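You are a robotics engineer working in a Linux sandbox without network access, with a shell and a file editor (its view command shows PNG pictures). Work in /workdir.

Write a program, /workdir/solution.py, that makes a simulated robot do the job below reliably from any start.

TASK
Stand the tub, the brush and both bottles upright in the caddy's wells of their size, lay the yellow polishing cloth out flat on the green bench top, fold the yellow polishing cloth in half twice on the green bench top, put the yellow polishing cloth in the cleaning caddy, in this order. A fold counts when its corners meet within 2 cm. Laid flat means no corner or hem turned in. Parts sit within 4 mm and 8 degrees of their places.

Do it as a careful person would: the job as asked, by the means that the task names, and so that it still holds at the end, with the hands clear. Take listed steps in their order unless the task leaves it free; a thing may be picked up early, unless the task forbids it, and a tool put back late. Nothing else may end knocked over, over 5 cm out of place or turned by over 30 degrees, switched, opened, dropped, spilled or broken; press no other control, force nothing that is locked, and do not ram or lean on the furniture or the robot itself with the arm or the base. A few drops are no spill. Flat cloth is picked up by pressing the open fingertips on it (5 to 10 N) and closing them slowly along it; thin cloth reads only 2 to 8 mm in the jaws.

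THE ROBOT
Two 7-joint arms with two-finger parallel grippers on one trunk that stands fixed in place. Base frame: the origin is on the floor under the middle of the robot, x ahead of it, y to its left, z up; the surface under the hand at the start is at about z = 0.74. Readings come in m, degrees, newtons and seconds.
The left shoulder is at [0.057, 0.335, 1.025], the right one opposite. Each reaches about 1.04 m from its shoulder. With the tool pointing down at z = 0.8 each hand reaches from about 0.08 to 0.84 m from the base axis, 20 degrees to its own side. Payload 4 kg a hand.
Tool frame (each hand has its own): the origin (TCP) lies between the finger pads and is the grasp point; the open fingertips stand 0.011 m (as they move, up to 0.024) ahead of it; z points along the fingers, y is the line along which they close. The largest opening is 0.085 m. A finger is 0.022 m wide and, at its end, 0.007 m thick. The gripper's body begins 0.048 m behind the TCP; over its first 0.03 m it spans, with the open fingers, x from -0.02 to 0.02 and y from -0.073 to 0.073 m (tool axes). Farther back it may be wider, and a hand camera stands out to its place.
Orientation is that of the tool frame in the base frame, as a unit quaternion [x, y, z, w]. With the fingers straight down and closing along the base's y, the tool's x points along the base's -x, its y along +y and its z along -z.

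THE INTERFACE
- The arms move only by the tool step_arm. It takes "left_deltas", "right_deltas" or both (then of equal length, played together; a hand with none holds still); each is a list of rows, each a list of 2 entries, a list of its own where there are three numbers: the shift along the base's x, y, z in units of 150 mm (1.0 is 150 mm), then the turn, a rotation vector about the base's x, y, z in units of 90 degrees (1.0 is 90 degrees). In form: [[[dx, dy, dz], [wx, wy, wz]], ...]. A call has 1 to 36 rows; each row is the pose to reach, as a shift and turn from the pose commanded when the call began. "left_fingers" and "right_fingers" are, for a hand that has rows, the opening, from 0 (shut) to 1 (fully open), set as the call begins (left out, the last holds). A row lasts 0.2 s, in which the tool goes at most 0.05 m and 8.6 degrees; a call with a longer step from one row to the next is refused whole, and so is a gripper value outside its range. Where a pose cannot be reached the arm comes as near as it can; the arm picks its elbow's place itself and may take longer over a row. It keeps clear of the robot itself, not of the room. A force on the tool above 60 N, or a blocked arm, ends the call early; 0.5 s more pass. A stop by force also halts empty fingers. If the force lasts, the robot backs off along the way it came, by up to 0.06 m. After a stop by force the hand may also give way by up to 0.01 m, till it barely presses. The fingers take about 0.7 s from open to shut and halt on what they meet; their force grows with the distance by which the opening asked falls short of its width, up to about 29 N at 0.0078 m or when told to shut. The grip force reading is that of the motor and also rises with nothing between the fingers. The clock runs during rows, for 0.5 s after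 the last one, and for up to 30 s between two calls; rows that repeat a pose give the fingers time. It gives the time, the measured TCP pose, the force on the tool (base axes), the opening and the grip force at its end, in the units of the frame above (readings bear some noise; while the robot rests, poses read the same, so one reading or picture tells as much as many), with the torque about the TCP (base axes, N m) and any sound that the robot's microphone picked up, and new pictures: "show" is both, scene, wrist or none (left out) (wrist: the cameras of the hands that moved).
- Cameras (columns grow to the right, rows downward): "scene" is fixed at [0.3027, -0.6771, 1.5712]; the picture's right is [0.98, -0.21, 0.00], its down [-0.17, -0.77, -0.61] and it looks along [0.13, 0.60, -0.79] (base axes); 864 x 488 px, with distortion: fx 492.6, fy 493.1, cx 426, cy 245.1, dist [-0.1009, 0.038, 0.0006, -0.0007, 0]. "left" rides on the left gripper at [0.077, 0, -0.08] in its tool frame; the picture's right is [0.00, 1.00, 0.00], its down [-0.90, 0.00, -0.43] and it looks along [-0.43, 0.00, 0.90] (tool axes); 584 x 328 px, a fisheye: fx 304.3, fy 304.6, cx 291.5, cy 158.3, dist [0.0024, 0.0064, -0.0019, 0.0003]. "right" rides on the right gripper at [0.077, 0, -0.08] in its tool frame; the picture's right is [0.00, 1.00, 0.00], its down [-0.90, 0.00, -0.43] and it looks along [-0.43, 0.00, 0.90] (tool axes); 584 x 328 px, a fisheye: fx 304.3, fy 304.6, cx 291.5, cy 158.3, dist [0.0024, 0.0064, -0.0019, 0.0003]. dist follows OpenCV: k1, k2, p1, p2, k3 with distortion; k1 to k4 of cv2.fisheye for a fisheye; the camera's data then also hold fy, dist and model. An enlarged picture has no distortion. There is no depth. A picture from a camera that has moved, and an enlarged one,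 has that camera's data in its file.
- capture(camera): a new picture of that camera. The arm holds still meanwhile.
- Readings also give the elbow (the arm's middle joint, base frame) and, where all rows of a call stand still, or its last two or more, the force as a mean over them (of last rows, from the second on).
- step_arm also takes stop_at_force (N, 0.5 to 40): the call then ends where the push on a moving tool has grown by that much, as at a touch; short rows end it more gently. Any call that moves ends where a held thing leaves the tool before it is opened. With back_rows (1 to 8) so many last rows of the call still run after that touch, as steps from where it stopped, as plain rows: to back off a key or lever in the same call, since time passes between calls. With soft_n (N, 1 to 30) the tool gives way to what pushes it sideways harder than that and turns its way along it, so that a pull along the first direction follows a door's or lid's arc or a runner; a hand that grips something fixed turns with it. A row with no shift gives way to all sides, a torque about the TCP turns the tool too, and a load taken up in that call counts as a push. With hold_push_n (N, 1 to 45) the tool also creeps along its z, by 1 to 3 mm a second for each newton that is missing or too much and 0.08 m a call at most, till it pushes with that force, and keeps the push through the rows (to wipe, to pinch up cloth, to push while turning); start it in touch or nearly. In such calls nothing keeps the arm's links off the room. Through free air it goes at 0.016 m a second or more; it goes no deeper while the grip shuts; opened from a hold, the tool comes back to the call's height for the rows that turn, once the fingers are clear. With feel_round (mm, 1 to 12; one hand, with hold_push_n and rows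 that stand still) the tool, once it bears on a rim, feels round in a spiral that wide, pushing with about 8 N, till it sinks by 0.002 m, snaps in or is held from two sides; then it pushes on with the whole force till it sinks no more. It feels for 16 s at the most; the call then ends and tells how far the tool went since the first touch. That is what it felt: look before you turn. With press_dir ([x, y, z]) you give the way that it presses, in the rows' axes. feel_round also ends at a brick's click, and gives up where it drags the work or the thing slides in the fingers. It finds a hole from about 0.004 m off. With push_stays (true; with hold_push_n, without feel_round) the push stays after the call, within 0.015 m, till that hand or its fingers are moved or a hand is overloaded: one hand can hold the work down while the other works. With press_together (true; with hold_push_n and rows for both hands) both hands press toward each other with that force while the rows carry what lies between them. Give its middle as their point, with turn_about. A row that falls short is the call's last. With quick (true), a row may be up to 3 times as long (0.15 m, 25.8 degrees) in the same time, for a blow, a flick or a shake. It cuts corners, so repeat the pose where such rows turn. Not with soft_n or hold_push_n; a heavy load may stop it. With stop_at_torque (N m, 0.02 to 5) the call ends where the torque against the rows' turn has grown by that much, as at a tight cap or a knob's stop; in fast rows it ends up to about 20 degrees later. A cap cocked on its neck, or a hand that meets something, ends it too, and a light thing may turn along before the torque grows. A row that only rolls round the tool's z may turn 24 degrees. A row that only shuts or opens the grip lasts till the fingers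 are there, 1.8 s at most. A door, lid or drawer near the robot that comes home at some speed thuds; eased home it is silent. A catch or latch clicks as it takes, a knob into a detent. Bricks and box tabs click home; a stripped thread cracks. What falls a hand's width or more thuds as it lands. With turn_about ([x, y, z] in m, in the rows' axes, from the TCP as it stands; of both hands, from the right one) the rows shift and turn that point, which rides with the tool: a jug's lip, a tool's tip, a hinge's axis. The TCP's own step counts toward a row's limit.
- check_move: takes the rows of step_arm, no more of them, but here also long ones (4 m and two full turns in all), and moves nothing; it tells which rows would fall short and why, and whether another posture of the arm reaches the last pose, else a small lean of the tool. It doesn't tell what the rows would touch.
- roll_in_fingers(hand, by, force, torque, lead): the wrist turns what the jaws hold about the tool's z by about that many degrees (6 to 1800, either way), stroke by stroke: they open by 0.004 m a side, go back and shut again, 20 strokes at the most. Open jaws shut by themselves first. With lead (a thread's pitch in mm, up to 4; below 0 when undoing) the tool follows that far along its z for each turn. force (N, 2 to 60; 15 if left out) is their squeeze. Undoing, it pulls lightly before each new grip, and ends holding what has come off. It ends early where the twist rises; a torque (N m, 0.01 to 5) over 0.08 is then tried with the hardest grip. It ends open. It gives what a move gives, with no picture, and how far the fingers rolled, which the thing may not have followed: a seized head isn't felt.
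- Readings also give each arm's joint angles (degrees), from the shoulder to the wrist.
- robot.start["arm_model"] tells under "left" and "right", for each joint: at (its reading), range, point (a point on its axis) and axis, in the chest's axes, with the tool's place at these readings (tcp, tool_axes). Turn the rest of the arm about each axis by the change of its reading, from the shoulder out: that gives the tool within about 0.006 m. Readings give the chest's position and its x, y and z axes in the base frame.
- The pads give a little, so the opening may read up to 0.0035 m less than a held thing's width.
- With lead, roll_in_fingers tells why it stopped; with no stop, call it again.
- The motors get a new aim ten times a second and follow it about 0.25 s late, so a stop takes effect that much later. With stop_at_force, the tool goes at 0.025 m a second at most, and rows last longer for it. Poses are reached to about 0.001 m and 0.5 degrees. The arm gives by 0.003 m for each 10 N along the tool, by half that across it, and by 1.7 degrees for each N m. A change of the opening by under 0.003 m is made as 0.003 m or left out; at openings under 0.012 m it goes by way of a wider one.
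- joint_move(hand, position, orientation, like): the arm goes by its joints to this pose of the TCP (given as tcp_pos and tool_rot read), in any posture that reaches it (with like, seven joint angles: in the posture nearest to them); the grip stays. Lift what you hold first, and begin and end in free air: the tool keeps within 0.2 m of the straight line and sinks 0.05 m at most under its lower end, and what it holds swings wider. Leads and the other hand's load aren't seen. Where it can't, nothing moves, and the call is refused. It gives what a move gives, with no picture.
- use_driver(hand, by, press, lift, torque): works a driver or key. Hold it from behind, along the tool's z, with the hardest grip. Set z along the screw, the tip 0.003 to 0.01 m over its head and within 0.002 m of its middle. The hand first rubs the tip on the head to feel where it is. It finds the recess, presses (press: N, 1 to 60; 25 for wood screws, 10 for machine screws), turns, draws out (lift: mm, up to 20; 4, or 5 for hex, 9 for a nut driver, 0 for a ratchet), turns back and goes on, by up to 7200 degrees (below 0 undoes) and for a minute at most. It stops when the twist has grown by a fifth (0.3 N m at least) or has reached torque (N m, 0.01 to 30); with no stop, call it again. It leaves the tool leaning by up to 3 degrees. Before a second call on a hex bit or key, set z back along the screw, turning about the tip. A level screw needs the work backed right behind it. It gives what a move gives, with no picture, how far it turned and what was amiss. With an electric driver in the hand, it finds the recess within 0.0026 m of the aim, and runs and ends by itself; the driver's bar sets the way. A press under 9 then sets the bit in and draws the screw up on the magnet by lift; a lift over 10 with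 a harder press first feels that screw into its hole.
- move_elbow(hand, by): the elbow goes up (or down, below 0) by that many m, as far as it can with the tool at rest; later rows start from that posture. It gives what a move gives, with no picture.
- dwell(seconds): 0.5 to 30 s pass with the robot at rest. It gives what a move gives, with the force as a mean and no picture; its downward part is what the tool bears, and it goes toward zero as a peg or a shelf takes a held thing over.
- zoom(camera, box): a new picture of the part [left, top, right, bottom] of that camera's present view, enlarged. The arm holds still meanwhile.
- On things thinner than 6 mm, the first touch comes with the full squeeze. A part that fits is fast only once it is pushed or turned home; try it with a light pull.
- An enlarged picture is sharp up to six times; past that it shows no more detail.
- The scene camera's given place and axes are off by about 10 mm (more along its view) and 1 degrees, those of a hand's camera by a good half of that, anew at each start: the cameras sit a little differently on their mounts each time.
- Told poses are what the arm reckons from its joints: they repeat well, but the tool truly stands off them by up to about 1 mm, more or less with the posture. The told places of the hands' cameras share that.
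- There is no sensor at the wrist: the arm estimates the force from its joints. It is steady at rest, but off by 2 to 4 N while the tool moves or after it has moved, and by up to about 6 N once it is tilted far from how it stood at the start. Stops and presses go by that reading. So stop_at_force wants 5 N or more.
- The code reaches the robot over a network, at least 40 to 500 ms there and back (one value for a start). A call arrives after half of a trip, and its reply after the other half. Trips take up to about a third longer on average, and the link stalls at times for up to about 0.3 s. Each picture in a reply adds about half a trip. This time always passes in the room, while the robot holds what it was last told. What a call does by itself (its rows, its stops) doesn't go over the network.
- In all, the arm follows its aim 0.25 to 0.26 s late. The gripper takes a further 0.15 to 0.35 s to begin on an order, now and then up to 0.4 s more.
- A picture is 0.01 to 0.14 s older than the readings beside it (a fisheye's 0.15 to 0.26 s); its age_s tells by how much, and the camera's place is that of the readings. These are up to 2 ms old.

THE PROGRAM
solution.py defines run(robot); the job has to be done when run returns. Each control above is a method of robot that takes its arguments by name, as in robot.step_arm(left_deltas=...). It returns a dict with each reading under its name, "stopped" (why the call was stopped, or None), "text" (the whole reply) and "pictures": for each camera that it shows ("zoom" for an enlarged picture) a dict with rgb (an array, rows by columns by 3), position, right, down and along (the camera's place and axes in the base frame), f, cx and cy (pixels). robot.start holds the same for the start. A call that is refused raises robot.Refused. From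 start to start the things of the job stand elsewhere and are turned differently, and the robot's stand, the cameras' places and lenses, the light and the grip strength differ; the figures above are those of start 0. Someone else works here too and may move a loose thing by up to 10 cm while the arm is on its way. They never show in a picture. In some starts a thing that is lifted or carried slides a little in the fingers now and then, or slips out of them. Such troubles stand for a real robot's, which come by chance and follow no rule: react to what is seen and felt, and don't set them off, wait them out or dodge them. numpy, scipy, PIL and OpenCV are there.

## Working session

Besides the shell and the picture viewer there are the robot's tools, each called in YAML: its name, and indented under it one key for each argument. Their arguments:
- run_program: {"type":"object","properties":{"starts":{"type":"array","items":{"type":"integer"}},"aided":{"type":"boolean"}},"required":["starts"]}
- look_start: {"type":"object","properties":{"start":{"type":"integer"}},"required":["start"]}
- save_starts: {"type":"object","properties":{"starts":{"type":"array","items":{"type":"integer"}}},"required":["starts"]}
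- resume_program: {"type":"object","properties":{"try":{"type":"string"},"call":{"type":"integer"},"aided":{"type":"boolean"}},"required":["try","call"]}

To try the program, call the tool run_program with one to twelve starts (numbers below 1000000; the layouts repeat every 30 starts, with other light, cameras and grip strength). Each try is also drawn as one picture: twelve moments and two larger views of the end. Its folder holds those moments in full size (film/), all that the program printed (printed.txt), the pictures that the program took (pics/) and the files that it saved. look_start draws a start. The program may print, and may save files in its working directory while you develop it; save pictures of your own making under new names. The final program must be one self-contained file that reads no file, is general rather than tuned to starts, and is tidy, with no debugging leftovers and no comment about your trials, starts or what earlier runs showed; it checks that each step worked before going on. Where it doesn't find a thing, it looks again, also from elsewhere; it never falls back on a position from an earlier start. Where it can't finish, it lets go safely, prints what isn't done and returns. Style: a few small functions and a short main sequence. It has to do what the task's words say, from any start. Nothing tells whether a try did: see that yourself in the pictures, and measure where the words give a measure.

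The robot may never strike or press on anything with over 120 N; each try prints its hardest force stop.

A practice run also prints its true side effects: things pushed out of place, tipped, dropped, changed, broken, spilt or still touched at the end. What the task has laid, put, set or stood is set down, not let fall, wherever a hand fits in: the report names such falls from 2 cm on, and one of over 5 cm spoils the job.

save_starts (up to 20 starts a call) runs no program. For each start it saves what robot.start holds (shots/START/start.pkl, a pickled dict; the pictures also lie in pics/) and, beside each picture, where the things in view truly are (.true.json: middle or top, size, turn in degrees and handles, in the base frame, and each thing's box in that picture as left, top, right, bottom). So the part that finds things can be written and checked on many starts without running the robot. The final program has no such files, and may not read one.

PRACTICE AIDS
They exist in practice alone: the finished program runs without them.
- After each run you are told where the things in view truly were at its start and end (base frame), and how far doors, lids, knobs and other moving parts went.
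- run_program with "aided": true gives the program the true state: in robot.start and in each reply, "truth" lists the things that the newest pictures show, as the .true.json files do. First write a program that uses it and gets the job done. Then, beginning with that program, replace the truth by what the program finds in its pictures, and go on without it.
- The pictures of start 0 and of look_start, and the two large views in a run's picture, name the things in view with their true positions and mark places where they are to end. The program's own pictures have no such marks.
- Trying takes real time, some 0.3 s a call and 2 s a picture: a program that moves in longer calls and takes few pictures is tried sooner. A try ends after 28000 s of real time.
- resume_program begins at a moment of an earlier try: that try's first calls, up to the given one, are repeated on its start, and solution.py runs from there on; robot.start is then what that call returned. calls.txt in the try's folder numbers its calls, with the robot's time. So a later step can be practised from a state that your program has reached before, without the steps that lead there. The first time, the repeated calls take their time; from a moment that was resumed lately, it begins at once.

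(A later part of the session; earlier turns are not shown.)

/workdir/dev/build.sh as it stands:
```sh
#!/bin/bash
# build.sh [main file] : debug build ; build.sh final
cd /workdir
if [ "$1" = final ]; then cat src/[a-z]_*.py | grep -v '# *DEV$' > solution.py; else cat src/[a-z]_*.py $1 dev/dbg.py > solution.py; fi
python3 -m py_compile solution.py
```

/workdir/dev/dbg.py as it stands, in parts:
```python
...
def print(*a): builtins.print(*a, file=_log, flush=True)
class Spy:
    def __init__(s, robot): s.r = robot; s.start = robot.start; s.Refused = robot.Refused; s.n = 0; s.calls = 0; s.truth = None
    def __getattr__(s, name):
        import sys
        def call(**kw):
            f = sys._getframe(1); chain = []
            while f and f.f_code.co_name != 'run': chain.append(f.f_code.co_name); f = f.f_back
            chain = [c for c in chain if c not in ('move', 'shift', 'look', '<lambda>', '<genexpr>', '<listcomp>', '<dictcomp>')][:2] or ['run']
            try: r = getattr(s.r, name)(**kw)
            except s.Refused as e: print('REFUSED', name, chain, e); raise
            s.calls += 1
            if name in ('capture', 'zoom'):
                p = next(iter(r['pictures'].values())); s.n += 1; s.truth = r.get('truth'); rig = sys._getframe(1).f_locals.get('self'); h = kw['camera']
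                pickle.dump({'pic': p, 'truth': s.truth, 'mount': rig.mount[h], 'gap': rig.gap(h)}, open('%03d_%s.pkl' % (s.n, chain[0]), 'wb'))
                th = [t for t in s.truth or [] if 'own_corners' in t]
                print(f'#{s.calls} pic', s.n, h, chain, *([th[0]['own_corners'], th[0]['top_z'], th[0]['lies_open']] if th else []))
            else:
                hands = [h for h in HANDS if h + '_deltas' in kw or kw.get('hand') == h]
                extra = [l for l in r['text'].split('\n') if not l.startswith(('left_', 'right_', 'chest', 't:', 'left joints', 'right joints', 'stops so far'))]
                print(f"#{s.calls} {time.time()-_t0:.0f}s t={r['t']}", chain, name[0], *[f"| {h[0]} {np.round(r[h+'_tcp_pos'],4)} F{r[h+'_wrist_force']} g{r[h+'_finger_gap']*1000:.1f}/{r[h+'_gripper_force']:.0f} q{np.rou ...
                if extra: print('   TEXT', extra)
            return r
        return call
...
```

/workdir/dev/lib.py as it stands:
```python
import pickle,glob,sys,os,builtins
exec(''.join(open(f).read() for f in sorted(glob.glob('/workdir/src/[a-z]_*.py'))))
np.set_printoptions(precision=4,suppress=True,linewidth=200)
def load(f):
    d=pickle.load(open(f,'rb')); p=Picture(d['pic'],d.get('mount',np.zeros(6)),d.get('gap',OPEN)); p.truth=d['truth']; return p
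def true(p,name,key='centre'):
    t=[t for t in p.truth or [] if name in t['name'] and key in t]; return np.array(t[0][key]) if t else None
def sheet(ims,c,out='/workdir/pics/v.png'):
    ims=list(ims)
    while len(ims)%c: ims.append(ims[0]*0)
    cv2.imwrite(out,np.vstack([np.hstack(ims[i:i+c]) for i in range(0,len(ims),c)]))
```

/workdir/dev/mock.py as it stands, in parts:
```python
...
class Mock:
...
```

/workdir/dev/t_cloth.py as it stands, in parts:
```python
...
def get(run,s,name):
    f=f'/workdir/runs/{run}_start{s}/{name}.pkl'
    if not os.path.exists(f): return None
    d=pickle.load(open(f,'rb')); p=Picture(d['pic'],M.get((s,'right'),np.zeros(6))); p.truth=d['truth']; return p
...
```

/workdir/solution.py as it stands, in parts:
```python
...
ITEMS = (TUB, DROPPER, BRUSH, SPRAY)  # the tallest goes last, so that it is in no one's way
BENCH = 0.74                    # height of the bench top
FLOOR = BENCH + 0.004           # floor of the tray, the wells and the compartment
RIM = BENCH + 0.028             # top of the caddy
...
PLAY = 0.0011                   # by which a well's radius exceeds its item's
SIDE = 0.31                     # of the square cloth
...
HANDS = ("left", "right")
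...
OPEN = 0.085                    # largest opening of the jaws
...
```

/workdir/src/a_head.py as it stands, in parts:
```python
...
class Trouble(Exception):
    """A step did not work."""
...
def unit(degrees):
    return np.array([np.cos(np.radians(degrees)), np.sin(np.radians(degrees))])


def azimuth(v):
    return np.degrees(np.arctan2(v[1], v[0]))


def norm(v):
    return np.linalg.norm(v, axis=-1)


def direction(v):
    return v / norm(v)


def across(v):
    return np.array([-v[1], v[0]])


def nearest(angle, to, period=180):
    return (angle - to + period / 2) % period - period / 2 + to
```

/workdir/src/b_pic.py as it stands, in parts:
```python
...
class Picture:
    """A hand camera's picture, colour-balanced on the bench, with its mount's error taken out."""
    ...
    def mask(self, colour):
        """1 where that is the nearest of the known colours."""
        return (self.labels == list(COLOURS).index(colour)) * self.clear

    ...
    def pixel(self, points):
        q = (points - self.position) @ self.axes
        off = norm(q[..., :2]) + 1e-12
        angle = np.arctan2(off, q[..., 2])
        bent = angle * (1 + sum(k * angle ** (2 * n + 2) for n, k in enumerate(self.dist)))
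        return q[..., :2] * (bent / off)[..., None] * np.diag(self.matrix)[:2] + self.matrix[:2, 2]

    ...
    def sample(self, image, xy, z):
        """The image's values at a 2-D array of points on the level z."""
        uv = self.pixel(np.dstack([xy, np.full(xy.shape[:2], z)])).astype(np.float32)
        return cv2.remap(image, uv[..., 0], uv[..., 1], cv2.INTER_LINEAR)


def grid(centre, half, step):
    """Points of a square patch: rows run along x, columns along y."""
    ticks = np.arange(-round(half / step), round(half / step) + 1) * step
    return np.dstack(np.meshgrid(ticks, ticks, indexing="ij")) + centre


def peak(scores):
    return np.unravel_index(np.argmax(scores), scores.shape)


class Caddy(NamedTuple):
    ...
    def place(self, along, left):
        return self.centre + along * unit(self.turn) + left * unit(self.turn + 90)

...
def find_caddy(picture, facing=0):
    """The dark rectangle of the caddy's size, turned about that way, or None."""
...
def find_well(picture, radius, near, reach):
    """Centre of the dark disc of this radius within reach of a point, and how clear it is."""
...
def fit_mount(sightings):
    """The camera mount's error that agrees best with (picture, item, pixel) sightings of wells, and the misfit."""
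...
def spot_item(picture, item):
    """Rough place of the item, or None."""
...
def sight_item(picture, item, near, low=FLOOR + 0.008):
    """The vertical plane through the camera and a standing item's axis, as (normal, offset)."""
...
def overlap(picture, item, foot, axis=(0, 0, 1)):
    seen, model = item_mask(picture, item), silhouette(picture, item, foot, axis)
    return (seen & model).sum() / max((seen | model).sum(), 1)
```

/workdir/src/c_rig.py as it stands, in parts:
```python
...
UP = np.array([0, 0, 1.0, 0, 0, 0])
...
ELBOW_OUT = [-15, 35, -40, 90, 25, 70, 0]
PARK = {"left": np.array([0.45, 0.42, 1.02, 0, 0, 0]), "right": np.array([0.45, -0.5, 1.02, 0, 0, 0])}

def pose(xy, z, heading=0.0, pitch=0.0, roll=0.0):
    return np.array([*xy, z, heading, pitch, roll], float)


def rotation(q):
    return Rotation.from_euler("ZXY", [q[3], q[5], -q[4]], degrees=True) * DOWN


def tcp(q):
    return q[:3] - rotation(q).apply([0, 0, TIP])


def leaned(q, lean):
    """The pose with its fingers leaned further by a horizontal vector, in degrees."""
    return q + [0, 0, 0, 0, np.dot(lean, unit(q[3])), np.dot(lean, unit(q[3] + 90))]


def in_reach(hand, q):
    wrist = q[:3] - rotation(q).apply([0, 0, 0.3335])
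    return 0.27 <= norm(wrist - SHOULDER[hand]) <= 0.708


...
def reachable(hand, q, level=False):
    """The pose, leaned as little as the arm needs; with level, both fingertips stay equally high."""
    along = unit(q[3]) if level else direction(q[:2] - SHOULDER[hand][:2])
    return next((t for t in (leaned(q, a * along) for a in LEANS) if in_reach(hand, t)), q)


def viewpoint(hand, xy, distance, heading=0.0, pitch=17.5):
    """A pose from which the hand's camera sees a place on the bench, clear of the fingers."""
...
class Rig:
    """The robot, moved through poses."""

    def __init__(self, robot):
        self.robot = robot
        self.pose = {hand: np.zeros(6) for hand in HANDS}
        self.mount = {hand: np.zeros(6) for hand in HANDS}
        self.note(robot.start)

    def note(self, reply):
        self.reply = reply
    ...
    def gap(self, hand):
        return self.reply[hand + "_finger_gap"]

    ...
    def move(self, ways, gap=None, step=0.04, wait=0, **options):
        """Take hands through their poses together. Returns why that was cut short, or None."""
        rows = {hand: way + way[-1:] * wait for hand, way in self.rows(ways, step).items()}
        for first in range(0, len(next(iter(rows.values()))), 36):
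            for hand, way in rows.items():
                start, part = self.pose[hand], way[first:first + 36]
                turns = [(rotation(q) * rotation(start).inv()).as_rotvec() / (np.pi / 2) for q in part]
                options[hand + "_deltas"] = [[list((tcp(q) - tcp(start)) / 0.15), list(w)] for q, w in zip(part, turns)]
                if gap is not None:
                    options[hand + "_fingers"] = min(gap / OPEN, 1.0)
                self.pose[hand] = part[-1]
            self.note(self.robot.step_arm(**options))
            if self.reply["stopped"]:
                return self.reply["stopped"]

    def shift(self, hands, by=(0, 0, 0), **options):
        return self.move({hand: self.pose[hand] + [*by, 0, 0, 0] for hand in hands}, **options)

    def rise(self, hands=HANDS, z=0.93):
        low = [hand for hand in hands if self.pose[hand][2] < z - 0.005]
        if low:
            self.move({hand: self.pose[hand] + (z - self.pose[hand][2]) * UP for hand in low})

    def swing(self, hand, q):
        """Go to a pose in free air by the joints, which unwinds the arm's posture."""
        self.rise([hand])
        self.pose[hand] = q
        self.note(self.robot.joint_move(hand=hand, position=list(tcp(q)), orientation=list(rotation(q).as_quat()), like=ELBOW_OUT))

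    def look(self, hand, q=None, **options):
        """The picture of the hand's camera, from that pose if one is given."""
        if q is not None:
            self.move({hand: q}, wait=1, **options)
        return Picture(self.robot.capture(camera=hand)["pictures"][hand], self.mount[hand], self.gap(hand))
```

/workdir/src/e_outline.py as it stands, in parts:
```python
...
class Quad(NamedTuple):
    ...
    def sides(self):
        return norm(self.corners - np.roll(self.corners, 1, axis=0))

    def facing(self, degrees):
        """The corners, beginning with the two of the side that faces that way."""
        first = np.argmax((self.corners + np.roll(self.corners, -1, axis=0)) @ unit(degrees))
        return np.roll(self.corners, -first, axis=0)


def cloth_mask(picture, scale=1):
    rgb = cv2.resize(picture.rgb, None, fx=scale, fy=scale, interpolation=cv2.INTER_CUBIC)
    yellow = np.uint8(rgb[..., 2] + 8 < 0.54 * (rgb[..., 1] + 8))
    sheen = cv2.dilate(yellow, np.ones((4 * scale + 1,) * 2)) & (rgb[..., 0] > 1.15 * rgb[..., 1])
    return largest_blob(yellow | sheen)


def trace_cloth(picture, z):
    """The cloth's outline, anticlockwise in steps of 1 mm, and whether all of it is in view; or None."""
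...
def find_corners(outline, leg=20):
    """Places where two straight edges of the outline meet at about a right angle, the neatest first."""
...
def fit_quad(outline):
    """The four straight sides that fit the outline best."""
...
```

```bash
cd /workdir; python3 - <<'E'
s=open('src/c_rig.py').read()
s=s.replace('''"""Take hands through their poses together. Returns why that was cut short, or None."""''','''"""Take hands through their poses together. Tells whether a move with stop_at_force met something."""''')
s=s.replace('''            if self.reply["stopped"]:
                return self.reply["stopped"]
''','''            if self.reply["stopped"]:
                if "stop_at_force" not in options:
                    raise Trouble(self.reply["stopped"])
                return True
        return False
''')
s=s.replace("[0.45, 0.42, 1.02, 0, 0, 0]","[0.45, 0.5, 1.02, 0, 0, 0]")
s=s.replace('''        self.mount = {hand: np.zeros(6) for hand in HANDS}
''','''        self.mount = {hand: np.zeros(6) for hand in HANDS}
        self.caddy = None
        self.spot = np.array([0.49, -0.2])  # middle of the free place for the cloth
''')
s=s.replace('"""The robot, moved through poses."""','"""The robot, moved through poses, and what it knows of the bench."""')
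open('src/c_rig.py','w').write(s)
E
cat > src/d_items.py <<'E'
# ---------------------------------------------------------------- the caddy and its items

GRASP_HEADING = -45             # aslant to the rows in the tray and in the caddy
GRASP_Z = RIM + 0.007           # fingertips just over the caddy's top when the item is seated
HOVER = 0.115                   # lift that clears the tallest item


def search(rig, hand, around, find, what, distance=0.52, pitch=17.5):
    """What `find` makes of the first picture in which it finds anything, trying several viewpoints."""
    for shift, heading in (((0, 0), 0), ((0.1, 0), 0), ((0, -0.1), -60), ((0, 0.1), 60), ((-0.08, 0), 0), ((0.15, 0), -90)):
        found = find(rig.look(hand, viewpoint(hand, np.add(around, shift), distance, heading, pitch)))
        if found is not None:
            return found
    raise Trouble(f"the {what} was not found")


def locate_caddy(rig):
    rig.caddy = search(rig, "left", rig.caddy.centre, lambda picture: find_caddy(picture, rig.caddy.turn), "caddy")


def calibrate(rig, hand):
    """Find the hand camera's true place on its mount by seeing the empty wells from all sides."""
    for _ in range(3):
        rig.caddy = search(rig, hand, rig.caddy.centre if rig.caddy else (0.5, 0.13), find_empty_caddy, "caddy")
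        sightings = []
        for distance, heading, pitch in ((0.45, 0, 17.5), (0.26, 90, 0), (0.3, 0, 17.5), (0.26, -90, 0)):
            picture = rig.look(hand, viewpoint(hand, rig.caddy.place(0, -0.11), distance, heading, pitch))
            found = {item: find_well(picture, item.radius + PLAY, rig.caddy.well(item), 0.02) for item in ITEMS}
            sightings += [(picture.raw, item, picture.pixel(np.r_[xy, RIM])) for item, (xy, score) in found.items() if score > 0.75]
        mount, misfit = fit_mount(sightings) if len(sightings) >= 14 else (None, np.inf)
        print("RESULT mount", hand, len(sightings), mount is not None and mount * [1000, 1000, 1000, 57.3, 57.3, 57.3], misfit)  # DEV
        if misfit < 1.5:
            rig.mount[hand] = mount
            return rig.swing(hand, PARK[hand])
    raise Trouble(f"the {hand} camera could not be calibrated")


def locate_item(rig, item):
    """The exact place where the item stands, from two pictures of it."""
    near = search(rig, "left", rig.caddy.centre - [0.16, 0], lambda picture: spot_item(picture, item), item.name, 0.42, -8)
    pictures, planes = [], []
    for heading in (GRASP_HEADING + 90, GRASP_HEADING):
        pictures.append(rig.look("left", reachable("left", pose(near + 0.045 * unit(heading), GRASP_Z + HOVER, heading), True)))
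        near = spot_item(pictures[-1], item)
        if near is None:
            raise Trouble(f"the {item.name} was no longer there")
        normal = across(direction(near - pictures[-1].position[:2]))
        planes.append((normal, normal @ near))
    near = np.linalg.solve(*zip(*planes))
    for _ in range(2):
        near = np.linalg.solve(*zip(*(sight_item(picture, item, near) for picture in pictures)))
    print("RESULT", item.name, near, "overlap", np.array([overlap(picture, item, np.r_[near, FLOOR]) for picture in pictures]))  # DEV
    if min(overlap(picture, item, np.r_[near, FLOOR]) for picture in pictures) < 0.3:
        raise Trouble(f"the {item.name} was not seen standing")
    return near


def holds(rig, item):
    return item.radius < rig.gap("left") < 2 * item.radius + 0.004


def grasp_item(rig, item, xy):
    """Take the item that stands there and lift it. Returns its foot's place relative to the fingertips."""
    q = reachable("left", pose(xy, GRASP_Z, GRASP_HEADING), True)
    rig.move({"left": [q + HOVER * UP, q + 0.07 * UP]}, gap=2 * item.radius + 0.016)
    if rig.move({"left": q}, step=0.015, stop_at_force=12):
        raise Trouble(f"the way down to the {item.name} was blocked")
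    rig.move({"left": q})
    rig.shift(["left"], gap=2 * item.radius - 0.008)
    if abs(rig.gap("left") - 2 * item.radius) > 0.005:
        raise Trouble(f"the {item.name} was missed")
    held = rig.pose["left"].copy()
    rig.shift(["left"], [0, 0, HOVER], step=0.025)
    return np.r_[np.dot(xy - held[:2], unit(held[3])) * unit(held[3]), FLOOR - held[2]]


def sight_well(rig, item, foot):
    """Hover with the item by its well. Returns the pose that seats it, allowing for a slide in the fingers."""
    q = rig.pose["left"].copy()
    for _ in range(3):
        q[:2] = rig.caddy.well(item) - foot[:2] - 0.015 * unit(q[3])
        picture = rig.look("left", q, step=0.03)
        well, score = find_well(picture, item.radius + PLAY, rig.caddy.well(item), 0.018)
        slide = max(np.arange(-0.004, 0.04, 0.002), key=lambda s: overlap(picture, item, rig.pose["left"][:3] + foot - [0, 0, s]))
        print("RESULT   well", well - rig.caddy.well(item), score, "slide", slide)  # DEV
        if score > 0.8:
            return np.r_[well - foot[:2], FLOOR - foot[2] + slide, q[3:]]
        locate_caddy(rig)
    raise Trouble(f"the well for the {item.name} was not found")


def insert_item(rig, item, foot):
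    """Lower the held item into its well, and let go once it is down on the well's floor."""
    for attempt in range(3):
        seated = sight_well(rig, item, foot)
        rig.move({"left": [seated + 0.09 * UP, seated + 0.04 * UP]}, step=0.025)
        rig.move({"left": seated - 0.008 * UP}, step=0.005, stop_at_force=6)
        if attempt and rig.pose["left"][2] > seated[2] + 0.01:
            rig.shift(["left"], hold_push_n=10, feel_round=4, wait=2)
            rig.move({"left": np.r_[rig.pose["left"][:2], seated[2] - 0.008, seated[3:]]}, step=0.004, stop_at_force=8)
        print("RESULT   seated", (rig.pose["left"] - seated)[:3] * 1000, rig.gap("left"))  # DEV
        if rig.pose["left"][2] < seated[2] + 0.01:
            rig.shift(["left"], gap=2 * item.radius + 0.012)
            return rig.rise(["left"], GRASP_Z + HOVER)
        rig.rise(["left"], seated[2] + HOVER)
    raise Trouble(f"the {item.name} did not go into its well")


def stow_item(rig, item):
    rig.shift(["left"], gap=OPEN)
    insert_item(rig, item, grasp_item(rig, item, locate_item(rig, item)))


E
cat > src/f_cloth.py <<'E'
# ---------------------------------------------------------------- handling cloth with both hands

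def free_spot(picture, near):
    """Middle of the free stretch of bench, right of the caddy, that the cloth is worked on."""
    points = grid(np.array([0.5, -0.1]), 0.6, 0.005)
    other = picture.clear * (1 - picture.mask("bench")) * (1 - cv2.dilate(np.uint8(cloth_mask(picture)), np.ones((13, 13))))
    other = cv2.morphologyEx(picture.sample(np.float32(other), points, BENCH), cv2.MORPH_OPEN, np.ones((3, 3)))
    free = (cv2.dilate(other, np.ones((81, 83))) < 0.5) & (points[..., 0] > 0.488) & (points[..., 1] < -0.06)
    return points[peak(points @ [-3, 1] - 9 * ~free)] if free.any() else near


def survey(rig, distance=0.58, around=None, z=BENCH + 0.003):
    """With the hands clear, the outline of the whole cloth."""
    rig.rise()
    rig.swing("left", PARK["left"])
    around = rig.spot if around is None else around
    rig.swing("right", viewpoint("right", around, distance))
    rig.shift(["right"], gap=OPEN)
    for _ in range(3):
        outline, whole = search(rig, "right", around, lambda picture: trace_cloth(picture, z), "cloth", distance)
        middle = (outline.min(axis=0) + outline.max(axis=0)) / 2
        if whole and norm(middle - around) < 0.08:
            break
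        around, distance = middle, distance if whole else 0.62
    return outline


def press(rig, push, **options):
    rig.shift(HANDS, hold_push_n=push, press_dir=[0, 0, -1], **options)


def pinch(rig, grips, gap, push, thickness=0.0045):
    """Press the open fingertips of both hands on the cloth, shut them along it and lift the pleats a little."""
    open_rise = 0.013 * (gap / OPEN) ** 2.6
    down = {hand: q + (thickness - open_rise + 0.011 * abs(np.sin(np.radians(q[4])))) * UP for hand, q in grips.items()}
    rig.move({hand: [q + 0.16 * UP, q + 0.02 * UP, q] for hand, q in down.items()}, gap=gap, step=0.045)
    if any(norm(rig.pose[hand][:2] - q[:2]) > 0.006 for hand, q in down.items()):
        raise Trouble("a hand did not reach the cloth")
    press(rig, push, wait=3)
    press(rig, push, gap=0)
    rig.shift(HANDS, [0, 0, 0.012], gap=0)
    print("RESULT   pinched", [rig.gap(hand) for hand in HANDS])  # DEV
    if min(rig.gap(hand) for hand in HANDS) < 0.0012:
        raise Trouble("a pinch took no cloth")


def grip(hand, xy, heading):
    return reachable(hand, pose(xy, BENCH, heading), True)


def middle(rig):
    return (rig.pose["left"][:2] + rig.pose["right"][:2]) / 2


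def carry(rig, way, line=None, slack=0.002, pitch=0, **options):
    """Take the point between the hands through (x, y, z, lean along x, lean along y).

    On the way to the second point the hands wheel round it, till the left lies toward the azimuth `line`.
    """
    arm = rig.pose["left"][:2] - middle(rig)
    turn = 0 if line is None else nearest(line - azimuth(arm), 0, 360)
    way = [np.r_[point, np.zeros(5 - len(point)), turn * (k > 0)] for k, point in enumerate(way)]
    way[1:2] = np.linspace(way[0], way[1], int(abs(turn) // 12) + 2)[1:]
    rig.move({hand: [leaned(pose(p[:2] + side * (norm(arm) - slack / 2) * unit(azimuth(arm) + p[5]), p[2],
                                 rig.pose[hand][3] + p[5], -side * pitch), p[3:5]) for p in way]
              for hand, side in zip(HANDS, (1, -1))}, **options)


def drag(rig, end, toward, hang, travel, leans, height, **options):
    """Lay hanging cloth down by drawing it over the surface, while the fingers trail by the first and last lean."""
    profile = ((0, hang + 0.05), (0, hang + 0.012), (0.3, hang - 0.012), (0.5, 0.8 * hang),
               (0.8, hang / 4 + height / 2), (0.94, height + 0.008), (1, height))
    carry(rig, [(*(end - toward * travel * (1 - part)), BENCH + z, *(-toward * np.interp(part, [0.3, 0.9], leans)))
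                for part, z in profile], slack=0, **options)


def slide(rig, by, z, gap=None):
    """Move both hands, as upright as they can be, to this height and along the bench."""
    rig.move({hand: reachable(hand, pose(rig.pose[hand][:2] + by, z, rig.pose[hand][3]), True) for hand in HANDS}, gap, 0.01)


# ---------------------------------------------------------------- spreading

def is_flat(quad):
    return np.abs(quad.sides - SIDE).max() < 0.011 and quad.flaws.max() < 0.011


def hand_points(q):
    return tcp(q) + rotation(q).apply([(0, 0.055, -0.07), (0, 0, -0.07), (0, -0.055, -0.07), (0.077, 0, -0.09)])


def awkwardness(rig, grips):
    """0 for grips that both arms reach with the hands clear of each other and of the caddy's items."""
    left, right = hand_points(grips["left"]), hand_points(grips["right"])
    return (norm(left[:, None] - right).min() < 0.085) + (left[:, 1].max() > rig.spot[1] + 0.2) \
        + sum(abs(q[4]) > 35 or abs(q[3]) > 150 or not in_reach(hand, q) for hand, q in grips.items())


def choose_grips(rig, outline, tried):
    """The best two corners to lift the cloth by: the grips and, if they end one hem, the way into the cloth."""
    options = []
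    mostly_open = cv2.contourArea(np.float32(outline)) > 0.55 * SIDE ** 2
    for pair in combinations(find_corners(outline), 2):
        a, b = sorted(pair, key=lambda corner: -corner.place[1])
        along, length = direction(a.place - b.place), norm(a.place - b.place)
        cost = a.flaw + b.flaw + 0.01 * (along[1] < 0.4) + 0.01 * (length > SIDE + 0.015) + 0.0005 * tried * np.random.rand()
        path = abs(nearest(a.index - b.index, 0, len(outline))) * 0.001
        if mostly_open and SIDE - 0.04 < length < path < min(1.08 * length, SIDE + 0.02):
            inward = across(along) * np.sign(across(along) @ (a.inward + b.inward))
            grips = {"left": grip("left", a.place - 0.014 * along + 0.013 * inward, azimuth(along) - 180),
                     "right": grip("right", b.place + 0.014 * along + 0.013 * inward, azimuth(along))}
            options.append((cost + awkwardness(rig, grips) - 0.004, grips, inward))
            continue
        for flips in ((0, 0), (180, 0), (0, 180), (180, 180)):
            grips = {hand: grip(hand, corner.place + 0.02 * corner.inward, nearest(azimuth(corner.inward) + turn + flip, 0, 360))
                     for hand, corner, turn, flip in zip(HANDS, (a, b), (90, -90), flips)}
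            options.append((cost + awkwardness(rig, grips) + 3e-6 * sum(flips), grips, None))
    if not options or min(option[0] for option in options) > 0.9:
        raise Trouble("no two corners of the cloth were in reach")
    return min(options, key=lambda option: option[0])[1:]


def stretch(rig):
    """Draw the hands apart till the cloth between them is taut."""
    spare = (SIDE - 0.02) / 2 - norm(rig.pose["left"][:2] - middle(rig))
    outward = {"left": np.array([0, 1.0, 0, 0, 0, 0]), "right": np.array([0, -1.0, 0, 0, 0, 0])}
    rig.move({hand: rig.pose[hand] + max(spare, 0) * outward[hand] for hand in HANDS}, step=0.005, stop_at_force=6)
    rig.move({hand: rig.pose[hand] - 0.003 * outward[hand] for hand in HANDS})
    print("RESULT   span", rig.pose["left"][1] - rig.pose["right"][1], [rig.gap(hand) for hand in HANDS])  # DEV
    if rig.pose["left"][1] - rig.pose["right"][1] > 0.18:
        rig.move({hand: pose(rig.pose[hand][:2], rig.pose[hand][2]) for hand in HANDS})


def lay_out(rig, way, hang):
    """Lay the hanging cloth on the free spot, drawing it away from the robot (way 1) or toward it (-1)."""
    toward = np.array([way, 0])
    end = rig.spot + toward * (SIDE / 2 - 0.012)
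    drag(rig, end, toward, hang, abs(end[0] - np.clip(end[0] - 0.4 * way, 0.22, 0.74)), (30 * (way < 0), 0), 0.022)
    slide(rig, -0.004 * toward, BENCH + 0.0055)
    rig.shift(HANDS, gap=0.04)
    slide(rig, 0.045 * toward, BENCH + 0.0055)


def spread_cloth(rig):
    """Lift the cloth by two corners and lay it out, until it lies flat. Returns its shape."""
    for tried in range(10):
        outline = survey(rig)
        rig.spot = free_spot(rig.picture, rig.spot)
        quad = fit_quad(outline)
        print("RESULT spread", tried, rig.spot, "area %.2f" % (cv2.contourArea(np.float32(outline)) / SIDE ** 2), np.int32(quad.sides * 1000), np.int32(quad.flaws * 1000), rig.robot.cloth())  # DEV
        if is_flat(quad):
            return quad
        grips, inward = choose_grips(rig, outline, tried)
        print("RESULT   grips", grips["left"], grips["right"], inward)  # DEV
        pinch(rig, grips, 0.04, 7)
        carry(rig, [(*middle(rig), 0.9), (*rig.spot, 1.1)], 90)
        if inward is None:
            stretch(rig)
        rig.look("right")  # DEV
        lay_out(rig, 1 if inward is None else -np.sign(inward[0]), 0.25 if inward is None else 0.28)
    raise Trouble("the cloth did not come to lie flat")


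# ---------------------------------------------------------------- folding and stowing

FIRST_SPINE, SECOND_SPINE = 70, 135     # the ways that the folds come to face


def drape(rig, end, facing, hang, travel, leans, height):
    """Lift the pinched line till the halves hang together, lay them down with the fold facing that way, and let go."""
    toward, top = unit(facing), BENCH + hang + 0.05
    line = nearest(facing + 90, 90)
    carry(rig, [(*middle(rig), top), (*(end - toward * travel), top, *(-toward * leans[0]))], line, step=0.025)
    print("RESULT   hanging", [rig.gap(hand) for hand in HANDS]); rig.look("right")  # DEV
    drag(rig, end, toward, hang, travel, leans, height, step=0.02)
    rig.shift(HANDS, gap=0.025)
    rig.move({hand: np.r_[q[:3] - rotation(q).apply([0, 0, 0.07]), q[3:]] for hand, q in rig.pose.items()}, step=0.02)


def folded(rig, long, distance, around):
    """The cloth's shape, if its layers lie neatly on one another as a rectangle of that length."""
    quad = fit_quad(survey(rig, distance, around, BENCH + 0.003 + 0.003 * (long < SIDE)))
    print("RESULT folded", np.int32(quad.sides * 1000), np.int32(quad.flaws * 1000), rig.robot.cloth())  # DEV
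    if np.abs(np.sort(quad.sides) - [SIDE / 2, SIDE / 2, long, long] - 0.003).max() > 0.011 or quad.flaws.max() > 0.01:
        raise Trouble("the corners of a fold did not meet")
    return quad


def fold_once(rig, quad):
    left, right = quad.facing(90).reshape(2, 2, 2).mean(axis=1)
    along = direction(right - left)
    pinch(rig, {"left": grip("left", left + 0.0155 * along, azimuth(along)),
                "right": grip("right", right - 0.0155 * along, azimuth(along))}, 0.04, 7)
    drape(rig, rig.spot + [0.015, 0.095], FIRST_SPINE, 0.14, 0.26, (20, 0), 0.014)
    return folded(rig, SIDE, 0.58, rig.spot + [-0.01, 0.02])


def fold_again(rig, quad):
    spine, hems = quad.facing(FIRST_SPINE).reshape(2, 2, 2)
    along = across(direction(spine[0] - spine[1]))
    left = spine.mean(axis=0)
    right = left - along * (along @ (left - hems.mean(axis=0)))
    pinch(rig, {"left": grip("left", left - 0.0175 * along, azimuth(along)),
                "right": grip("right", right + 0.0165 * along, azimuth(along) - 180)}, 0.08, 8, 0.005)
    drape(rig, rig.spot, SECOND_SPINE, 0.12, 0.21, (40, 45), 0.02)
    return folded(rig, SIDE / 2, 0.36, rig.spot - 0.04 * unit(SECOND_SPINE))


def stow_cloth(rig, quad):
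    """Take the folded cloth along its last fold and lay it in the caddy's compartment."""
    locate_caddy(rig)
    right, left = quad.facing(SECOND_SPINE)[1::-1]
    along = direction(left - right)
    inward = -0.032 * across(along)
    pinch(rig, {"left": grip("left", left - 0.0195 * along + inward, azimuth(along)),
                "right": grip("right", right + 0.0195 * along + inward, azimuth(along) - 180)}, OPEN, 10, 0.009)
    toward = -unit(rig.caddy.turn)
    end = rig.caddy.place(-0.02, 0.042)
    carry(rig, [(*middle(rig), 0.97), (*(end - 0.145 * toward), 0.97, *(-30 * toward))], rig.caddy.turn + 90, step=0.03)
    print("RESULT   hanging", [rig.gap(hand) for hand in HANDS]); rig.look("right")  # DEV
    drag(rig, end, toward, 0.088, 0.145, (30, 0), 0.014, pitch=8, step=0.015)
    rig.shift(HANDS, gap=0.03, wait=2)
    rig.shift(HANDS, [*(0.05 * toward), -0.003], step=0.01)
    rig.rise()
    rig.swing("right", PARK["right"])
    outline, _ = trace_cloth(rig.look("left", viewpoint("left", rig.caddy.place(0, 0.034), 0.36), gap=OPEN), FLOOR + 0.006)
    quad = fit_quad(outline)
    print("RESULT stowed", np.int32(quad.sides * 1000), np.int32(quad.flaws * 1000), quad.corners.mean(axis=0) - rig.caddy.place(0, 0.034), rig.robot.cloth())  # DEV


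E
python3 - <<'E'
s=open('/workdir/src/c_rig.py').read()
s=s.replace('''        return Picture(self.robot.capture(camera=hand)["pictures"][hand], self.mount[hand], self.gap(hand))''','''        self.picture = Picture(self.robot.capture(camera=hand)["pictures"][hand], self.mount[hand], self.gap(hand))
        return self.picture''')
s=s.replace("        self.caddy = None\n","        self.picture = self.caddy = None\n")
open('/workdir/src/c_rig.py','w').write(s)
s=open('/workdir/dev/dbg.py').read()
s=s.replace("    def __getattr__(s, name):","""    def cloth(s):
        th = [t for t in s.truth or [] if 'own_corners' in t]
        if not th: return ''
        C = np.array(th[0]['own_corners']); d = lambda a, b: int(1000 * norm(C[a] - C[b]))
        return f"TRUE open {th[0]['lies_open']} top {th[0]['top_z']} edges {[d(k, k - 1) for k in range(4)]} diag {[d(0, 2), d(1, 3)]} z {np.int32(C[:, 2] * 1000 - 740.5).tolist()}"
    def __getattr__(s, name):""")
open('/workdir/dev/dbg.py','w').write(s)
E
cat > dev/e16.py <<'E'
def run(robot):
    rig = Rig(robot)
    for hand in HANDS: rig.swing(hand, PARK[hand])
    for hand in ("left", "right"): calibrate(rig, hand)
    for item in ITEMS: stow_item(rig, item)
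    try:
        stow_cloth(rig, fold_again(rig, fold_once(rig, spread_cloth(rig))))
    except Trouble as e:
        print("RESULT trouble", e); rig.look("right"); rig.shift(HANDS, gap=.04); rig.rise()
E
dev/build.sh dev/e16.py; cat dev/mock.py | head -60
```

```text
# kinematic stand-in for the robot: checks row limits and crashes of an experiment, nothing else
import sys,os,pickle,json,glob,numpy as np
from scipy.spatial.transform import Rotation as Rot
class Refused(Exception): pass
class Mock:
    Refused=Refused
    def __init__(s,run):
        st=int(run.split('start')[-1]); s.run=run; s.start=pickle.load(open(f'/workdir/shots/{st%30}/start.pkl','rb')); s.r={k:v for k,v in s.start.items() if k!='pictures'}
        t=json.load(open(glob.glob(f'/workdir/shots/{st%30}/pics/*scene*.true.json')[0])); s.start['truth']=t if isinstance(t,list) else t['things']; s.r['text']=''; s.r['stopped']=None; s.t=0
    def joint_move(s,hand,position,orientation,like=None):
        s.r[hand+'_tcp_pos']=np.array(position); s.r[hand+'_tool_rot']=np.array(orientation); return dict(s.r)
    def step_arm(s,**k):
        for h in('left','right'):
            if h+'_deltas' not in k: continue
            d=np.array(k[h+'_deltas']); assert 1<=len(d)<=36
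            P=np.vstack([[0,0,0],d[:,0]*.15]); Q=Rot.from_rotvec(np.vstack([[0,0,0],d[:,1]*np.pi/2]))
            a=np.linalg.norm(np.diff(P,axis=0),axis=1).max(); b=np.degrees((Q[1:]*Q[:-1].inv()).magnitude()).max()
            if a>.05 or b>8.6: raise Refused(f'{h} {a} {b}')
            s.r[h+'_tcp_pos']=s.r[h+'_tcp_pos']+P[-1]; s.r[h+'_tool_rot']=(Q[-1]*Rot.from_quat(s.r[h+'_tool_rot'])).as_quat(); n=len(d)
        s.t+=n*.2+.5; s.r['t']=round(s.t,1); return dict(s.r)
```

```bash
cd /workdir; sed -i 's/inward = -0.032 \* across(along)/inward = -0.035 * across(along)/' src/f_cloth.py; cat > dev/t_mock.py <<'E'
import sys; sys.argv=['x']; __name__='m'
exec(open('/workdir/dev/t_cloth.py').read()); exec(open('/workdir/dev/mock.py').read().split("    def capture")[0])
class M2(Mock):
    def cloth(s): return ''
    def step_arm(s,**k):
        r=Mock.step_arm(s,**k); r['left_finger_gap']=r['right_finger_gap']=.003; return r
for st in (4,8,23,24):
    robot=M2(f'x_start{st}'); rig=Rig(robot); pics=[get('016',st,n) for n in ('heap','pass1','pass2','fold1','fold2')]
    it=iter(pics)
    def survey(rig,*a):
        rig.swing('left',PARK['left']); rig.swing('right',viewpoint('right',rig.spot,.58)); rig.picture=next(it); return trace_cloth(rig.picture,.743)[0]
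    Rig.look=lambda s,*a,**k: pics[-1]
    def locate_caddy(rig): rig.caddy=Caddy(np.array([.5,rig.spot[1]+.35]),0)
    stow_cloth(rig, fold_again(rig, fold_once(rig, spread_cloth(rig)))); print(robot.t)
E
python3 dev/t_mock.py 2>&1 | grep -v "pinched\|hanging" | cut -c1-200
```

```text
RESULT spread 0 [ 0.49  -0.275] area 0.25 [ 49 189 234 176] [18 21 16 19] 
RESULT   grips [  0.3168  -0.3378   0.74   141.7607  -3.      -0.    ] [ 0.3881 -0.443   0.74    2.327   0.      0.    ] None
RESULT   span 0.28400000000000003 [0.003, 0.003]
RESULT spread 1 [ 0.49 -0.29] area 0.74 [290 268 314 213] [15  7 10 10] 
RESULT   grips [  0.4244  -0.1937   0.74   -74.8887   0.       0.    ] [  0.4982  -0.4667   0.74   105.1113   0.       0.    ] [0.9654 0.2607]
RESULT spread 2 [ 0.49  -0.285] area 1.02 [315 313 312 309] [5 2 3 4] 
RESULT folded [316 158 317 158] [3 6 4 3] 
RESULT folded [158 164 163 162] [2 1 1 3] 
RESULT stowed [155 160 160 159] [2 1 1 3] [ 0.0226 -0.4254] 
123.19999999999999
RESULT spread 0 [ 0.535 -0.18 ] area 0.24 [ 50 185 229 176] [17 20 17 19] 
RESULT   grips [  0.6008  -0.1773   0.74   -63.9925   8.      -0.    ] [ 0.5397 -0.3409  0.74    2.0227  0.      0.    ] None
RESULT   span 0.284 [0.003, 0.003]
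RESULT spread 1 [ 0.535 -0.185] area 0.75 [303 263 311 216] [19  6  7  7] 
RESULT   grips [  0.4616  -0.0644   0.74   -83.4999   0.       0.    ] [ 0.4933 -0.3428  0.74   96.5001  0.      0.    ] [0.9936 0.1132]
RESULT spread 2 [ 0.53 -0.19] area 1.00 [311 310 311 309] [7 5 6 6] 
RESULT folded [156 315 157 316] [3 3 7 4] 
RESULT folded [156 159 154 156] [3 4 5 1] 
RESULT stowed [153 156 151 153] [3 4 5 1] [ 0.0495 -0.4248] 
115.79999999999998
RESULT spread 0 [ 0.49  -0.065] area 0.25 [ 50 190 233 176] [19 21 15 19] 
RESULT   grips [  0.367   -0.1362   0.74   145.0165   0.       0.    ] [ 0.4383 -0.2412  0.74    2.5674  0.      0.    ] None
RESULT   span 0.284 [0.003, 0.003]
RESULT spread 1 [ 0.49  -0.075] area 0.73 [302 258 313 207] [17  7  6  8] 
RESULT   grips [  0.4353   0.0182   0.74   -75.7585   0.       0.    ] [  0.5047  -0.255    0.74   104.2415   0.       0.    ] [0.9693 0.246 ]
RESULT spread 2 [ 0.49  -0.075] area 1.02 [314 315 314 309] [8 4 4 3] 
RESULT folded [158 315 159 319] [3 2 5 2] 
RESULT folded [162 159 160 160] [2 2 2 1] 
RESULT stowed [159 156 157 156] [2 2 2 1] [ 0.0115 -0.418 ] 
122.79999999999998
RESULT spread 0 [ 0.49 -0.29] area 0.25 [ 48 189 235 177] [18 21 17 19] 
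RESULT   grips [  0.4176  -0.3385   0.74   142.7047 -11.      -0.    ] [ 0.4898 -0.4427  0.74    4.0013  0.      0.    ] None
RESULT   span 0.28400000000000003 [0.003, 0.003]
RESULT spread 1 [ 0.49  -0.295] area 0.76 [301 263 312 221] [23  6  7  4] 
RESULT   grips [  0.4371  -0.163    0.74   -82.5091   0.       0.    ] [ 0.474  -0.4441  0.74   97.4909  0.      0.    ] [0.9915 0.1304]
RESULT spread 2 [ 0.49  -0.295] area 1.02 [313 312 312 311] [6 2 6 4] 
RESULT folded [158 312 157 318] [2 3 5 4] 
RESULT folded [161 155 160 158] [2 1 2 1] 
RESULT stowed [158 151 157 154] [2 1 2 1] [ 0.0178 -0.4256] 
122.99999999999999
```

```bash
cd /workdir; sed -i 's/\.min() < 0.085) + (left/.min() < 0.07) + (left/' src/f_cloth.py; python3 dev/t_mock.py 2>&1 | grep "grips" | cut -c1-200 | head -4; dev/build.sh dev/e16.py; cat dev/res.sh
```

```text
RESULT   grips [  0.3168  -0.3378   0.74   141.7607  -3.      -0.    ] [ 0.3881 -0.443   0.74    2.327   0.      0.    ] None
RESULT   grips [  0.4244  -0.1937   0.74   -74.8887   0.       0.    ] [  0.4982  -0.4667   0.74   105.1113   0.       0.    ] [0.9654 0.2607]
RESULT   grips [  0.4683  -0.2375   0.74   145.548    0.       0.    ] [ 0.5397 -0.3409  0.74    2.0227  0.      0.    ] None
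RESULT   grips [  0.4616  -0.0644   0.74   -83.4999   0.       0.    ] [ 0.4933 -0.3428  0.74   96.5001  0.      0.    ] [0.9936 0.1132]
#!/bin/bash
for d in $(ls -d runs/$1_start* | sort -t t -k3 -n); do echo "== ${d#*start}"; grep -h "RESULT\|SHORT\|stopped in\|Error" $d/log.txt | grep -v TEXT | sed 's/^RESULT //' | tr -s ' ' | cut -c1-${2:-170}; done
```

run_program:
  starts: [34,38]
  aided: true

```text
start 34: the program ran to its end; ended at 264 s after 114 calls; force stops 0; side effects: none; picture: runs/026_start34/film.png
truly, at the start (base frame, m): cleaning caddy middle [0.44, 0.063, 0.754], turned -92.0 degrees; green swab tub middle [0.258, 0.167, 0.78], turned -92.0 degrees; blue screen spray middle [0.252, 0.037, 0.792], turned -92.0 degrees; red keyboard brush middle [0.255, 0.099, 0.78], turned -92.0 degrees; orange dropper bottle middle [0.25, -0.021, 0.779], turned -92.0 degrees; yellow polishing cloth middle [0.395, -0.337, 0.759], its own corners [[0.462, -0.36, 0.741], [0.472, -0.266, 0.741], [0.305, -0.354, 0.741], [0.391, -0.463, 0.741]], 25% lying open; green bench top top [0.53, -0.355, 0.74], turned -90.0 degrees; cleaning caddy top [0.441, 0.097, 0.744], turned -92.0 degrees; bottle tray middle [0.254, 0.079, 0.744], turned -92.0 degrees
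truly, at the end (base frame, m): cleaning caddy middle [0.44, 0.063, 0.754], turned -92.0 degrees; green swab tub middle [0.513, -0.048, 0.78], turned -96.0 degrees; blue screen spray middle [0.45, -0.047, 0.792], turned -97.0 degrees; red keyboard brush middle [0.396, -0.045, 0.78], turned -99.0 degrees; orange dropper bottle middle [0.349, -0.045, 0.779], turned -106.0 degrees; yellow polishing cloth middle [0.395, -0.337, 0.759], its own corners [[0.462, -0.36, 0.741], [0.472, -0.266, 0.741], [0.305, -0.354, 0.741], [0.391, -0.463, 0.741]], 25% lying open; green bench top top [0.53, -0.355, 0.74], turned -90.0 degrees; cleaning caddy top [0.441, 0.097, 0.744], turned -92.0 degrees; bottle tray middle [0.254, 0.079, 0.744], turned -92.0 degrees

start 38: the program ran to its end; ended at 572 s after 266 calls; force stops 0; side effects: none; picture: runs/026_start38/film.png
truly, at the start (base frame, m): cleaning caddy middle [0.6, 0.162, 0.754], turned -90.0 degrees; green swab tub middle [0.403, 0.246, 0.78], turned -90.0 degrees; blue screen spray middle [0.404, 0.116, 0.792], turned -90.0 degrees; red keyboard brush middle [0.404, 0.178, 0.78], turned -90.0 degrees; orange dropper bottle middle [0.405, 0.058, 0.779], turned -90.0 degrees; yellow polishing cloth middle [0.545, -0.237, 0.759], its own corners [[0.612, -0.26, 0.741], [0.622, -0.166, 0.741], [0.455, -0.254, 0.741], [0.541, -0.363, 0.741]], 25% lying open; green bench top top [0.68, -0.255, 0.74], turned -90.0 degrees; cleaning caddy top [0.6, 0.196, 0.744], turned -90.0 degrees; bottle tray middle [0.404, 0.158, 0.744], turned -90.0 degrees
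truly, at the end (base frame, m): cleaning caddy middle [0.6, 0.162, 0.754], turned -90.0 degrees; green swab tub middle [0.676, 0.052, 0.78], turned -98.0 degrees; blue screen spray middle [0.613, 0.051, 0.792], turned -92.0 degrees; red keyboard brush middle [0.558, 0.051, 0.78], turned -96.0 degrees; orange dropper bottle middle [0.512, 0.051, 0.779], turned -101.0 degrees; yellow polishing cloth middle [0.518, -0.185, 0.741], its own corners [[0.361, -0.343, 0.741], [0.362, -0.03, 0.741], [0.673, -0.03, 0.746], [0.656, -0.318, 0.741]], 98% lying open; green bench top top [0.68, -0.255, 0.74], turned -90.0 degrees; cleaning caddy top [0.6, 0.196, 0.744], turned -90.0 degrees; bottle tray middle [0.404, 0.158, 0.744], turned -90.0 degrees
```

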